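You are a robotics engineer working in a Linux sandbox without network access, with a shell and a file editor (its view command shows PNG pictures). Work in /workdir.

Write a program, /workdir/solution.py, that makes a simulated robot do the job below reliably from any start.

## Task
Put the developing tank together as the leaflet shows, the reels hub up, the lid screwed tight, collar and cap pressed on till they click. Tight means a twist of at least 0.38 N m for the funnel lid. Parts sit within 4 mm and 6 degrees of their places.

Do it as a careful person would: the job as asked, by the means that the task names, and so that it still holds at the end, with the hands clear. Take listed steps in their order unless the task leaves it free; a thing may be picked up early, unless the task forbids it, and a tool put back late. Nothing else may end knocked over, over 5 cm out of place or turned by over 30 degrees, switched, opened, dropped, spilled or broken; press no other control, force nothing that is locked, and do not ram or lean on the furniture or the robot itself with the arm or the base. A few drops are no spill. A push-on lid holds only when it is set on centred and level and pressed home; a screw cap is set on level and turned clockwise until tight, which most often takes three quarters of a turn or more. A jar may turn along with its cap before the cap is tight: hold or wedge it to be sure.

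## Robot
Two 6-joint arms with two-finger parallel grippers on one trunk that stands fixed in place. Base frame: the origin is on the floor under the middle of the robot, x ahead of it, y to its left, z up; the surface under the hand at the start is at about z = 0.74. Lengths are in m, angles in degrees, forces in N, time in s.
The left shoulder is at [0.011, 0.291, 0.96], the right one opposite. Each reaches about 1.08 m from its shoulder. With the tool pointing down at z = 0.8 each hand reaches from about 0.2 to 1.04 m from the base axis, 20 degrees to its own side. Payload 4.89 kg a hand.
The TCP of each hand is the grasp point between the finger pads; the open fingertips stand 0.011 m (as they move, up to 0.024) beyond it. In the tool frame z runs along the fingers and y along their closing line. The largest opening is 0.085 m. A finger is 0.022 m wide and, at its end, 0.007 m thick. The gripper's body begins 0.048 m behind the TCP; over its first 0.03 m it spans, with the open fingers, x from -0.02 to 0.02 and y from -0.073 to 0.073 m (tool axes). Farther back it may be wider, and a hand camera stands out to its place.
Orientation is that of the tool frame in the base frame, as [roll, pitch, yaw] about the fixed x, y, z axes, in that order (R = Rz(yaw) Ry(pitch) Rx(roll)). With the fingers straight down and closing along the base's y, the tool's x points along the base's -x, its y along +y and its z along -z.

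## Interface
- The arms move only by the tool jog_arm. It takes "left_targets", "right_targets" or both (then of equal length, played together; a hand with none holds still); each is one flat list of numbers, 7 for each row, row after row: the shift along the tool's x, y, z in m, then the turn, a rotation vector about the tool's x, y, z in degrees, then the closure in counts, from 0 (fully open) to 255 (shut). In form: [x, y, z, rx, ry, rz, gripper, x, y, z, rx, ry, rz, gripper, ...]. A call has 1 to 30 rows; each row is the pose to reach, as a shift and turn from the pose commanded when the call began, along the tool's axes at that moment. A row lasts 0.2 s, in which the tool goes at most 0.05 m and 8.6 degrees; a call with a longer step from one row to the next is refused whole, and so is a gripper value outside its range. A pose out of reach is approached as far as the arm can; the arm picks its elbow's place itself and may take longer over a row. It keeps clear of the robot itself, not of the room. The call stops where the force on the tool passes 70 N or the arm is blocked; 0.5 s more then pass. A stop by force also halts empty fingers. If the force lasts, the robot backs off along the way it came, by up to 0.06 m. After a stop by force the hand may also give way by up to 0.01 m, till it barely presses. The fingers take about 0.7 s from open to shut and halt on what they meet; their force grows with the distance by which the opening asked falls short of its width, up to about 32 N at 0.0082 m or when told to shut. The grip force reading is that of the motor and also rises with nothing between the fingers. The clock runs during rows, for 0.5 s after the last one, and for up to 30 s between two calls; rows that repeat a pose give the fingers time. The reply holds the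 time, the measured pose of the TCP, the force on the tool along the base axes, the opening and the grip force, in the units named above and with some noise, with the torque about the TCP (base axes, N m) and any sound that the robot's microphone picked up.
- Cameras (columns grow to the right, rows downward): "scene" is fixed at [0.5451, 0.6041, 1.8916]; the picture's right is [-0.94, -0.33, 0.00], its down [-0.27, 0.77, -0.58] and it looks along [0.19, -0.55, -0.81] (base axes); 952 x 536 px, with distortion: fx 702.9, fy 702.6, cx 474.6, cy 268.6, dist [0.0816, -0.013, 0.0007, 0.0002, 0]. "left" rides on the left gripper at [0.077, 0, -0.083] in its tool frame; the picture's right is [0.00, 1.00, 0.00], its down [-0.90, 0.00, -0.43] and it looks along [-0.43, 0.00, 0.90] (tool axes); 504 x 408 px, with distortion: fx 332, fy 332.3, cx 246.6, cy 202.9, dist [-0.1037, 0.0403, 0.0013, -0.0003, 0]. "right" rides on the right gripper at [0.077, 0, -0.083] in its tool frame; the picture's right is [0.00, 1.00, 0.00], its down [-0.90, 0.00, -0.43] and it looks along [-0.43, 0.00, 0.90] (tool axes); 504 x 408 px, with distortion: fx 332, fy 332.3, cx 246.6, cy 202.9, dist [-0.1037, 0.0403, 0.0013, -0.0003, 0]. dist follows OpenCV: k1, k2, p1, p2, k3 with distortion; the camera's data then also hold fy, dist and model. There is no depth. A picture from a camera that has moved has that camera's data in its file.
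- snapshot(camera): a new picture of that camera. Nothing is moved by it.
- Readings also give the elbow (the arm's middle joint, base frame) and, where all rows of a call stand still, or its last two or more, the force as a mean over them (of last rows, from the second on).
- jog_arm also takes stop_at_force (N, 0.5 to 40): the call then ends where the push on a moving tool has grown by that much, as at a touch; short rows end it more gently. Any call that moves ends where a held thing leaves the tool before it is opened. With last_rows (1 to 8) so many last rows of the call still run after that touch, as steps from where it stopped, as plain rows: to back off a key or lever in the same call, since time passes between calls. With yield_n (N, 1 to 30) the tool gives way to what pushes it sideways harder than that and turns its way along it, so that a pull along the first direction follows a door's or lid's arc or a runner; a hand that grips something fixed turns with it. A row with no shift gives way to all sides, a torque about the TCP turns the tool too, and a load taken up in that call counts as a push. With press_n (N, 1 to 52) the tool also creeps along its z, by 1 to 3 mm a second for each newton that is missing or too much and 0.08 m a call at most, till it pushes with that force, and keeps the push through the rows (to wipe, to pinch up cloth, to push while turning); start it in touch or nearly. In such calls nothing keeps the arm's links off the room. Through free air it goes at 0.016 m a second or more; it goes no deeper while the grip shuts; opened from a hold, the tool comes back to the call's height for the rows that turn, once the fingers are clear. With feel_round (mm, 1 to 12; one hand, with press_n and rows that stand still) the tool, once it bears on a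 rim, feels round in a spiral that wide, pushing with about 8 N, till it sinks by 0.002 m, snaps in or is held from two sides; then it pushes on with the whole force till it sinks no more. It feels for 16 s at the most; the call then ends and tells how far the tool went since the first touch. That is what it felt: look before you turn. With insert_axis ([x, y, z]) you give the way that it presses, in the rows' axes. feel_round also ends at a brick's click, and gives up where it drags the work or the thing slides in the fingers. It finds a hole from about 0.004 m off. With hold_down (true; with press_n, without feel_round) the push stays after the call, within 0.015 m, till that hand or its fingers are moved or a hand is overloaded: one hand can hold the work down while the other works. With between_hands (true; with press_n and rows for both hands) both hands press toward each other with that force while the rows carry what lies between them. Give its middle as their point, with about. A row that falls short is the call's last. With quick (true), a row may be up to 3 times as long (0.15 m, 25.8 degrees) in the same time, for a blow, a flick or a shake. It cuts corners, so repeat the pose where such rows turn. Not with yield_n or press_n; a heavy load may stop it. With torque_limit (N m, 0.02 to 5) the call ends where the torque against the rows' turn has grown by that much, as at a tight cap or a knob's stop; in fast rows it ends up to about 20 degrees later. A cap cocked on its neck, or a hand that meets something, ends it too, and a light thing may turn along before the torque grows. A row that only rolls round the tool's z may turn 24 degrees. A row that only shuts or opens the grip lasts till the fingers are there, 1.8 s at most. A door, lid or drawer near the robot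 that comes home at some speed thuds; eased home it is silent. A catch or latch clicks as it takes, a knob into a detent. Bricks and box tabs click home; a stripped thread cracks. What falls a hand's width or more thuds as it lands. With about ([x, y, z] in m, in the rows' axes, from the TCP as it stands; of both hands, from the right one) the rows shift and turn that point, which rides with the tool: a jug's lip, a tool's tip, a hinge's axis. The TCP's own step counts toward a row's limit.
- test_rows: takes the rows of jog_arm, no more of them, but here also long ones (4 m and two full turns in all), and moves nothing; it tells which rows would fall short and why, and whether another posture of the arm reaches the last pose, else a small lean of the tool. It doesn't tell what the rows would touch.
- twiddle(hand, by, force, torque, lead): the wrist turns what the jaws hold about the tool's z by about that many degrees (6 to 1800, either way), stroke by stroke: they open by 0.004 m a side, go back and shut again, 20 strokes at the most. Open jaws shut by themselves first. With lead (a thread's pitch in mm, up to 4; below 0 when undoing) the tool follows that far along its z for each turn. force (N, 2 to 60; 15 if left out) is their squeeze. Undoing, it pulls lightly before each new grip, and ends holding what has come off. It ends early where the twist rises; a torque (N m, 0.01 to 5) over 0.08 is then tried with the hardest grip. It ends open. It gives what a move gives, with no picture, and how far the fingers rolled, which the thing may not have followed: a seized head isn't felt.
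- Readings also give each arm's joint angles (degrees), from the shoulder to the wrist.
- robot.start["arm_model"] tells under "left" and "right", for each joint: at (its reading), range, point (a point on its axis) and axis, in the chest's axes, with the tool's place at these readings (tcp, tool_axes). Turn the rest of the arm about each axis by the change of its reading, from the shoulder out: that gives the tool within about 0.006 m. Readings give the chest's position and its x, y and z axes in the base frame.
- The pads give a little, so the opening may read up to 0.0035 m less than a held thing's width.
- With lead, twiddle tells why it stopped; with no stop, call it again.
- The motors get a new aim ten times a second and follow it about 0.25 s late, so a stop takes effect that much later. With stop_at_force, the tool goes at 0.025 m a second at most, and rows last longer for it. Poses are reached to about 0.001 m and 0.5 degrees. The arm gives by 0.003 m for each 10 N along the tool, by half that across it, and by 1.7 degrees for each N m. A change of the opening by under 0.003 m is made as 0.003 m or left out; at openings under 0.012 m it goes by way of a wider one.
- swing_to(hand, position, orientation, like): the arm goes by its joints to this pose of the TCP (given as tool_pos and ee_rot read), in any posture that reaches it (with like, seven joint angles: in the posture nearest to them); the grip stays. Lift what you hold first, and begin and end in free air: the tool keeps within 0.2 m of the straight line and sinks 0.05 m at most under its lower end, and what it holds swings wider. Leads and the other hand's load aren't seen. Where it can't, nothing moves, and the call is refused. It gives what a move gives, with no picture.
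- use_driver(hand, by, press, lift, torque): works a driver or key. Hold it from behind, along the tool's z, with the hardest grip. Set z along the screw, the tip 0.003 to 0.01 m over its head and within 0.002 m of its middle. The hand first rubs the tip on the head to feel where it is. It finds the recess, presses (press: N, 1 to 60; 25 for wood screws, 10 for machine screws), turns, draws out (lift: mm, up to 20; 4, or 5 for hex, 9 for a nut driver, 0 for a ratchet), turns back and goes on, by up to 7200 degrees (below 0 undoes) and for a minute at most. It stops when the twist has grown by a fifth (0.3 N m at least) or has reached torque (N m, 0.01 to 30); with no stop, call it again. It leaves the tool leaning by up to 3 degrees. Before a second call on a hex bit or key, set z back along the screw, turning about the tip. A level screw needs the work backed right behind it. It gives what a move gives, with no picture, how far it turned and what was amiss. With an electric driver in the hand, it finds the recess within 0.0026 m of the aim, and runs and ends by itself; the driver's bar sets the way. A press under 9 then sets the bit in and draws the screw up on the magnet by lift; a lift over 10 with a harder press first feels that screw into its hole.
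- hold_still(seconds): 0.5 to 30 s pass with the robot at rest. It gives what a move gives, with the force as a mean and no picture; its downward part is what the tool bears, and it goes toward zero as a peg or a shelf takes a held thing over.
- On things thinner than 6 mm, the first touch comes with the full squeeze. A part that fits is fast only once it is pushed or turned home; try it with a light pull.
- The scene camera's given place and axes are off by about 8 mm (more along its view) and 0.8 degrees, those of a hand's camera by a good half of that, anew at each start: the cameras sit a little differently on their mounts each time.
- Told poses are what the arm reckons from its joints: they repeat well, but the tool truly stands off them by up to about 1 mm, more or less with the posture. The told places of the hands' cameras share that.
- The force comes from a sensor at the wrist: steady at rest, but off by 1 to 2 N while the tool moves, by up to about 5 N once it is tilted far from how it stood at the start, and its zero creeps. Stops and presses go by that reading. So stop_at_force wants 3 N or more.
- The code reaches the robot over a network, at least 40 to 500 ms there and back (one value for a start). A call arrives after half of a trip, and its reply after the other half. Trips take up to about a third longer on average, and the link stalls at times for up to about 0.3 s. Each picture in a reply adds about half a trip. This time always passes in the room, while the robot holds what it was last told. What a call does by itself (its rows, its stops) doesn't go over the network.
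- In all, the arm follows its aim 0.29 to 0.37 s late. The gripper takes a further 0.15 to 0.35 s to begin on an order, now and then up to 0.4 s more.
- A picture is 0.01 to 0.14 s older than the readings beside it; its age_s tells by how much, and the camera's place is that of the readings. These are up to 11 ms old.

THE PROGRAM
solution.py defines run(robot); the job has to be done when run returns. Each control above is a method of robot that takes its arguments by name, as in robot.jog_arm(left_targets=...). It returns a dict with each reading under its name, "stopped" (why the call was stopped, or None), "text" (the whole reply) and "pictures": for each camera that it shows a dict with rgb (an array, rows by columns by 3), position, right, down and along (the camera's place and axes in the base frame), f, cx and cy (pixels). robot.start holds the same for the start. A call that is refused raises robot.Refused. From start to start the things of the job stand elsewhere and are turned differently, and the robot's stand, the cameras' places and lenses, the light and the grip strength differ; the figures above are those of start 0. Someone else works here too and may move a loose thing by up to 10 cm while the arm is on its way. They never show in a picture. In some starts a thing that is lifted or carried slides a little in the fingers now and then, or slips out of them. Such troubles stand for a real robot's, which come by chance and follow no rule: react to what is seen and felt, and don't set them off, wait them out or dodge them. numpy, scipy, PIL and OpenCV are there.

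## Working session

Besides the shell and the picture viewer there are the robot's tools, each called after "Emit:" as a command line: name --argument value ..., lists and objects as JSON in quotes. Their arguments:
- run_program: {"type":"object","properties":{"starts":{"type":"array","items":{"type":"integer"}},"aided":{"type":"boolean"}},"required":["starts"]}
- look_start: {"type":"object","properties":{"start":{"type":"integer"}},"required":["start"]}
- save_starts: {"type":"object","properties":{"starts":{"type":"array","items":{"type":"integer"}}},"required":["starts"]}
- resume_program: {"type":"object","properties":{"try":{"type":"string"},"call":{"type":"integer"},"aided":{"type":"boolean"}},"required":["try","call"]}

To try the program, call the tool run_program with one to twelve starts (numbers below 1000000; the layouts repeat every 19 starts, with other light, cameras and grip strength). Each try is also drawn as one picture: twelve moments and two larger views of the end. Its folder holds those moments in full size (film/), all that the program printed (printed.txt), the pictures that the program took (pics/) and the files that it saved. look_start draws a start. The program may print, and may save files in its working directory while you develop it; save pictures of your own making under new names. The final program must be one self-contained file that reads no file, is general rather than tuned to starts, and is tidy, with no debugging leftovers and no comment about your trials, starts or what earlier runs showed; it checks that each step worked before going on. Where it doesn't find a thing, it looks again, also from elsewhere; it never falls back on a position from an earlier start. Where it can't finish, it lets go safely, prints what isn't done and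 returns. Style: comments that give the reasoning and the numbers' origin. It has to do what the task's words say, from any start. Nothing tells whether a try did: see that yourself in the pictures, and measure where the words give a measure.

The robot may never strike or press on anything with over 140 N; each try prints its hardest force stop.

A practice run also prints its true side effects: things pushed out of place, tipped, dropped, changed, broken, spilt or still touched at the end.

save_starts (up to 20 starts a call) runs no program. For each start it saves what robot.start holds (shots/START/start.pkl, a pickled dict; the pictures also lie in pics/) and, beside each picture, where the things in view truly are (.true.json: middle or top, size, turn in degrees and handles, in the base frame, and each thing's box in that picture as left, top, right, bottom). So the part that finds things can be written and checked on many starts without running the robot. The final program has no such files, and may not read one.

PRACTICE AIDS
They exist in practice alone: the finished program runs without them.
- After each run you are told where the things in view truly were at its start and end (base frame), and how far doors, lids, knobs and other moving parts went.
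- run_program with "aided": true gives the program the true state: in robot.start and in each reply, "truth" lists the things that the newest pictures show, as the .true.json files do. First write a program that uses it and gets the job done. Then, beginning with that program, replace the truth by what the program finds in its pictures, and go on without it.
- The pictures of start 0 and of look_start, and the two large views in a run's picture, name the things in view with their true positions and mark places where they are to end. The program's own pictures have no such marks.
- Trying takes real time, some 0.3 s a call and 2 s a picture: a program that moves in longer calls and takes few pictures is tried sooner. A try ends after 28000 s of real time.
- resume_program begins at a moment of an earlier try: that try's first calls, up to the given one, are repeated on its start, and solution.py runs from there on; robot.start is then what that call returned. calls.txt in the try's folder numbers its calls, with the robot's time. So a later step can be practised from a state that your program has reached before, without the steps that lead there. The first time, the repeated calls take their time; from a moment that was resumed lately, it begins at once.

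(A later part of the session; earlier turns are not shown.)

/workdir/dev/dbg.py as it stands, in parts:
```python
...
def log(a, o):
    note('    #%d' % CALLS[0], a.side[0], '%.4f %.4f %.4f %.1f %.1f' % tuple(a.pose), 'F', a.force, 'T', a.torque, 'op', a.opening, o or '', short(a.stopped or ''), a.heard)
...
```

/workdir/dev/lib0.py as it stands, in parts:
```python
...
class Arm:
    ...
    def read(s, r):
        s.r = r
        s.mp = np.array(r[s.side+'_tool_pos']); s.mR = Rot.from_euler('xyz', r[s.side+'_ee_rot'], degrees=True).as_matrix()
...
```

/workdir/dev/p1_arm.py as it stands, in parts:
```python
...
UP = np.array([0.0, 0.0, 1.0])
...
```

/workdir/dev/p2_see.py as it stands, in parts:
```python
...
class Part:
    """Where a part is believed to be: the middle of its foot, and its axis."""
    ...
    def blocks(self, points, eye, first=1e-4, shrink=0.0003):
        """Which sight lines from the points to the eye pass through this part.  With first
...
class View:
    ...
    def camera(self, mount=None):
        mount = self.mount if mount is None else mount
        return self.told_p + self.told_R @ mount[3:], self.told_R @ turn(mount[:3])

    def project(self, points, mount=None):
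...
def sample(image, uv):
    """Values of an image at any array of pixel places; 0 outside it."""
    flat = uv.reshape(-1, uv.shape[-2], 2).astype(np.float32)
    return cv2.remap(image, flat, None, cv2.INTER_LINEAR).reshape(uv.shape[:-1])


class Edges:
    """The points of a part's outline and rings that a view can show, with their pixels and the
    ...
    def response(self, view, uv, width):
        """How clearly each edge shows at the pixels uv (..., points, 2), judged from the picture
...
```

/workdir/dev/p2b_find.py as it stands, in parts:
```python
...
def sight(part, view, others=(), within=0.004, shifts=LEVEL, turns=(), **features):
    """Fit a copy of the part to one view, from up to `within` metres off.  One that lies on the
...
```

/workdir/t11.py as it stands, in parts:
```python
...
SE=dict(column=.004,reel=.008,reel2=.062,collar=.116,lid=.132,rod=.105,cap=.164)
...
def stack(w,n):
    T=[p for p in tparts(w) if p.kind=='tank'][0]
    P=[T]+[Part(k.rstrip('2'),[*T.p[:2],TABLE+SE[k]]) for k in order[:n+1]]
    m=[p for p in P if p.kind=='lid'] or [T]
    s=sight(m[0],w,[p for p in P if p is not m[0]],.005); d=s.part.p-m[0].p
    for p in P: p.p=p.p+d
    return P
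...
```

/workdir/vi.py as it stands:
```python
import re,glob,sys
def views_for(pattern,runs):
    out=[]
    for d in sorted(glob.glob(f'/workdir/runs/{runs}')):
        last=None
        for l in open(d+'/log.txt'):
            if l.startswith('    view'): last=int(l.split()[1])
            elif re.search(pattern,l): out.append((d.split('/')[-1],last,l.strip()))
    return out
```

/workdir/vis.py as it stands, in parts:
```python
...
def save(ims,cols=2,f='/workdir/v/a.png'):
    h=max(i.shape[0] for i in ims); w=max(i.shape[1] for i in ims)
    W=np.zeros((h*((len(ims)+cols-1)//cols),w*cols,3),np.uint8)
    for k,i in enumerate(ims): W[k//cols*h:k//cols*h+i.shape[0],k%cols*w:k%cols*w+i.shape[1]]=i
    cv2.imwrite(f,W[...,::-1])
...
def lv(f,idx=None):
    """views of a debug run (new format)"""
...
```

```bash
cd /workdir && cat > t12.py <<'E'
exec(open('t11.py').read().split("if __name__=='__main__'")[0])
slits=[(r,.0415,'deep',0) for r in (.023,.029,.035,.041)]
M=dict(column=[(0.0085,0.134,"deep",1)],reel=slits+[(.017,.053,'deep',-1),(.013,.053,'deep',1)],reel2=slits+[(.017,.053,'deep',-1),(.013,.053,'deep',1)],
 collar=[(.0187,.0135,'yellow',1),(.0133,.0135,'yellow',-1)],lid=[(.0563,.0145,'red',1),(.0203,.044,'dark',1)],rod=[(.0096,.065,'deep',-1)],cap=[(.028,.0135,'red',-1)])
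def prof(part,w,others,dz,rings,sl=1):
    out=[]
    for z in dz:
        q=Part(part.kind,part.p+z*UP); e=Edges(q,w,others,rings=rings,outline=False); g=max(1,.0006*e.per_metre)
        if len(e.uv)<8: out.append(0); continue
        sh=np.mgrid[-sl:sl+.1:.5,-sl:sl+.1:.5].reshape(2,-1).T*.001*e.per_metre
        v,ok=e.response(w,e.uv+sh[:,None],g); out.append(((np.tanh(v)*ok).sum(1)/np.maximum(ok.sum(1),1)).max())
    return np.array(out)
import collections
R=collections.defaultdict(list)
for d in sorted(glob.glob('runs/017_*')):
    run=d.split('/')[-1]; L=views_for('^inspect',run)
    if len(L)!=7: continue
    V=lv(run,[i for _,i,_ in L])
    for n,k in enumerate(order):
        dz=np.arange(-.006,max(.02,.15-SE[k]) if k!='column' else .02,.002)
        o=[]
        for m in (n,n-1):
            if m<0: continue
            w=V[L[m][1]]; P=stack(w,n if (m==n or k!='lid') else n-1)
            if len(P)<n+2: P.append(Part('lid',P[0].p+.132*UP))
            if k in('reel','reel2','collar'):
                s=sight(P[1],w,[P[0]],.003,outline=False); P[-1].p[:2]=s.part.p[:2]
            f=prof(P[-1],w,P[:-1],dz,M[k]); o.append('%3d %.2f'%(round(dz[f.argmax()]*1e3),f.max()))
        R[k].append(' /'.join(o))
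for k in R: print(k,' | '.join(R[k]))
E
python3 t12.py
```

```text
column  -2 0.96 |   2 0.97 |   0 0.98 |   0 0.97 |   2 0.98 |  -4 0.92 |   2 0.98 |   0 0.98 |   0 0.95
reel  -2 0.20 / 26 0.10 |   0 0.25 / 16 0.11 |  -2 0.41 /112 0.12 |  12 0.13 /126 0.09 |   0 0.13 /116 0.10 |  14 0.16 /130 0.14 |  -4 0.19 /110 0.10 |  -2 0.31 /118 0.10 |  -2 0.26 /110 0.11
reel2  -2 0.81 / -4 0.13 |  -2 0.80 / -4 0.12 |   0 0.80 / 56 0.11 |   0 0.78 / 14 0.12 |   0 0.79 / 64 0.12 |   0 0.81 /  6 0.12 |   0 0.77 / 72 0.13 |  -2 0.81 / 58 0.10 |  -2 0.79 /  8 0.12
collar   2 0.68 /  8 0.01 |   0 0.72 /  4 0.01 |   0 0.57 /  4 0.01 |   0 0.72 /  4 0.01 |   0 0.74 / 12 0.01 |   0 0.48 / 12 0.01 |   0 0.74 /  4 0.01 |   2 0.75 /  6 0.01 |   0 0.74 /  4 0.01
lid   0 0.67 /  6 0.14 |  -2 0.67 /  2 0.14 |   0 0.61 /  2 0.16 |   0 0.64 /  2 0.14 |  -2 0.73 /  4 0.14 |  -2 0.62 /  4 0.13 |   2 0.69 /  2 0.13 |  -2 0.66 /  4 0.15 |   2 0.65 /  4 0.14
rod   2 1.00 /  8 0.18 |   0 0.99 / 44 0.13 |  -2 0.99 /  4 0.15 |   2 0.99 / 10 0.17 |   0 0.99 / 14 0.10 |   2 0.99 /  8 0.14 |   0 0.99 /  4 0.20 |   0 0.99 / 10 0.17 |   2 0.98 /  8 0.18
cap   0 0.62 / 16 0.14 |   0 0.66 / 16 0.16 |   0 0.62 / 14 0.17 |   0 0.65 / 16 0.18 |   0 0.67 / 16 0.18 |   0 0.66 / 18 0.15 |   2 0.69 / 16 0.17 |   0 0.67 / 16 0.17 |   2 0.66 / 18 0.15
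```

```bash
cd /workdir && cat > t13.py <<'E'
exec(open('t11.py').read().split("if __name__=='__main__'")[0])
ims=[[],[]]
for run in ('017_start1','017_start2','017_start3','017_start4','017_start5','017_start6','017_start7','017_start8','017_start16'):
    L=views_for('^inspect',run); V=lv(run,[i for _,i,_ in L[:2]]); o=[]
    for m in (0,1):
        w=V[L[m][1]]; P=stack(w,1); r=P[-1]
        pts=np.array([r.p+[R*np.cos(a),R*np.sin(a),.0415] for R in np.arange(.02,.044,.002) for a in np.arange(0,6.28,.1)])
        ok=~np.any([p.blocks(pts,w.camera()[0]) for p in P[:2]],0); uv=w.project(pts[ok])[None]; f=sample(w.free,uv)>.99
        g=sample(w.rgb.mean(2),uv)[f]; o.append('%.3f %.3f sl %.2f'%(np.median(g),np.percentile(g,80),sample(w.tints['slits'],uv)[f].mean()))
        c=w.project(r.p+.1*UP).astype(int); im=(np.clip(w.rgb*2.5,0,1)**.7*255).astype(np.uint8)
        im=cv2.copyMakeBorder(im,200,200,200,200,0)[c[1]+60:c[1]+340,c[0]+60:c[0]+340]
        if run[9:] in '2345': ims[m].append(im)
    print(run,o)
save(ims[0]+ims[1],4)
E
python3 t13.py
```

```text
017_start1 ['0.011 0.030 sl 0.00', '0.088 0.147 sl 0.25']
017_start2 ['0.009 0.032 sl 0.04', '0.096 0.169 sl 0.31']
017_start3 ['0.005 0.007 sl 0.00', '0.080 0.157 sl 0.18']
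017_start4 ['0.009 0.032 sl 0.01', '0.078 0.151 sl 0.23']
017_start5 ['0.007 0.014 sl 0.00', '0.083 0.163 sl 0.16']
017_start6 ['0.003 0.007 sl 0.00', '0.068 0.137 sl 0.33']
017_start7 ['0.004 0.007 sl 0.00', '0.112 0.202 sl 0.38']
017_start8 ['0.005 0.010 sl 0.00', '0.089 0.176 sl 0.23']
017_start16 ['0.010 0.040 sl 0.00', '0.104 0.171 sl 0.20']
```

View /workdir/v/a.png

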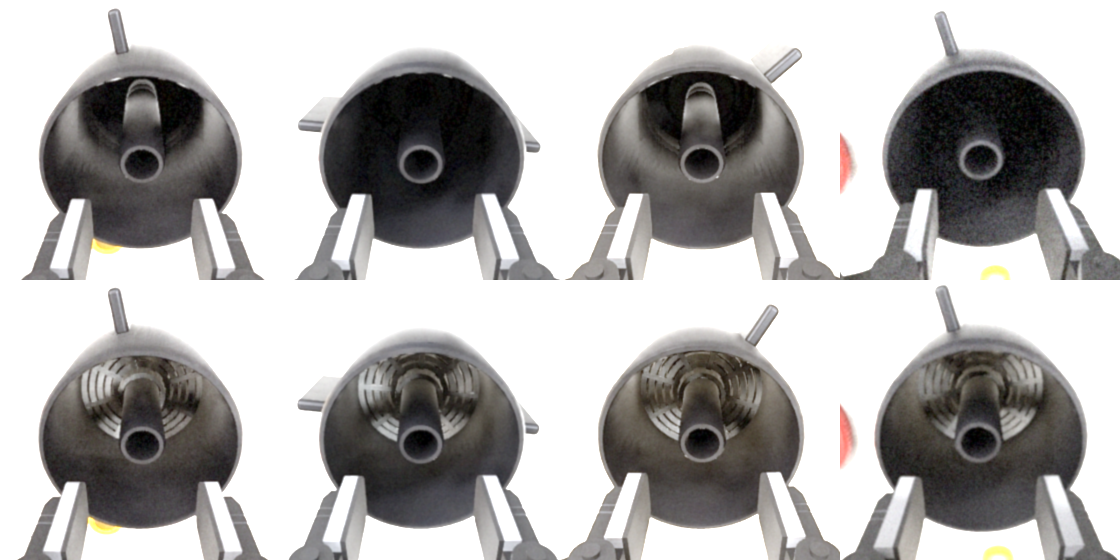

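```bash
cd /workdir && cat > t14.py <<'E'
exec(open('t12.py').read().split("import collections")[0])
C=dict(outer=[(.046,.0415,'deep',-1)],both=[(.046,.0415,'deep',-1)]*2+slits,o45=[(.045,.0415,'deep',-1)],sl2=[(r,.0415,'deep',0) for r in (.029,.035,.041)])
import collections
R=collections.defaultdict(list)
for d in sorted(glob.glob('runs/01[78]_*')):
    run=d.split('/')[-1]; L=views_for('^inspect',run)
    if len(L)!=7 or run.startswith('018'): continue
    V=lv(run,[i for _,i,_ in L[:2]])
    for name,rings in C.items():
      for eps in (.05,.02):
        dz=np.arange(-.006,.14,.002); o=[]
        for m in (1,0):
            w=V[L[m][1]]; w.channels['deep']=-np.log(w.rgb.mean(2)+eps)/.26; P=stack(w,1)
            s=sight(P[1],w,[P[0]],.003,outline=False); P[-1].p[:2]=s.part.p[:2]
            f=prof(P[-1],w,P[:-1],dz,rings); o.append('%3d %.2f'%(round(dz[f.argmax()]*1e3),f.max()))
        R[name,eps].append('/'.join(o))
for k in R: print(k,'|'.join(R[k]))
E
python3 t14.py
```

```text
('outer', 0.05)  -2 0.46/ 80 0.29| -2 0.45/ 82 0.13|  0 0.52/ 66 0.15| -2 0.60/132 0.04| -2 0.40/ 62 0.12| -2 0.55/138 0.07| -2 0.80/ 32 0.01| -2 0.66/ 28 0.03|  0 0.60/ 16 0.05
('outer', 0.02)  -2 0.46/ 80 0.34| -2 0.45/ 82 0.15|  0 0.54/ 66 0.19| -2 0.63/132 0.04| -2 0.42/ 64 0.14|  0 0.57/138 0.10| -4 0.84/140 0.01| -2 0.69/138 0.03| -2 0.63/ 16 0.10
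('both', 0.05)  -2 0.29/ 82 0.12|  0 0.33/ 42 0.07| -2 0.45/ 38 0.11|  0 0.29/ 26 0.06| -2 0.29/ 58 0.10|  0 0.31/138 0.09| -2 0.41/110 0.06| -2 0.42/ 40 0.04|  0 0.34/  4 0.07
('both', 0.02)  -2 0.29/ 82 0.14|  0 0.34/ 60 0.07| -2 0.46/ 40 0.12| -2 0.28/ 12 0.09| -2 0.31/ 58 0.12|  0 0.32/138 0.10| -4 0.44/140 0.07| -4 0.43/  8 0.06|  0 0.34/  2 0.10
('o45', 0.05)   0 0.48/ 74 0.18|  2 0.44/ 88 0.08|  2 0.55/ 90 0.10|  2 0.57/134 0.06|  0 0.41/ 62 0.06|  0 0.58/140 0.05|  4 0.77/ 32 0.01|  4 0.64/ 24 0.01|  4 0.61/  4 0.04
('o45', 0.02)   0 0.49/ 74 0.22|  2 0.45/ 88 0.10|  4 0.56/ 90 0.11|  2 0.59/134 0.07|  0 0.43/ 58 0.08|  0 0.61/140 0.07|  2 0.80/138 0.03|  4 0.66/ 22 0.03|  4 0.63/  4 0.11
('sl2', 0.05)  14 0.43/120 0.20|  0 0.44/110 0.19| -2 0.56/110 0.22|  0 0.44/112 0.18|  0 0.39/112 0.17| -2 0.44/112 0.21| -4 0.42/110 0.18| -2 0.52/114 0.17|  0 0.44/116 0.18
('sl2', 0.02)  14 0.45/120 0.21|  0 0.45/110 0.21| -2 0.57/110 0.23|  0 0.43/116 0.20| -2 0.40/  8 0.20| -2 0.46/112 0.22| -4 0.43/110 0.19| -4 0.52/120 0.18|  0 0.45/ 34 0.22
```

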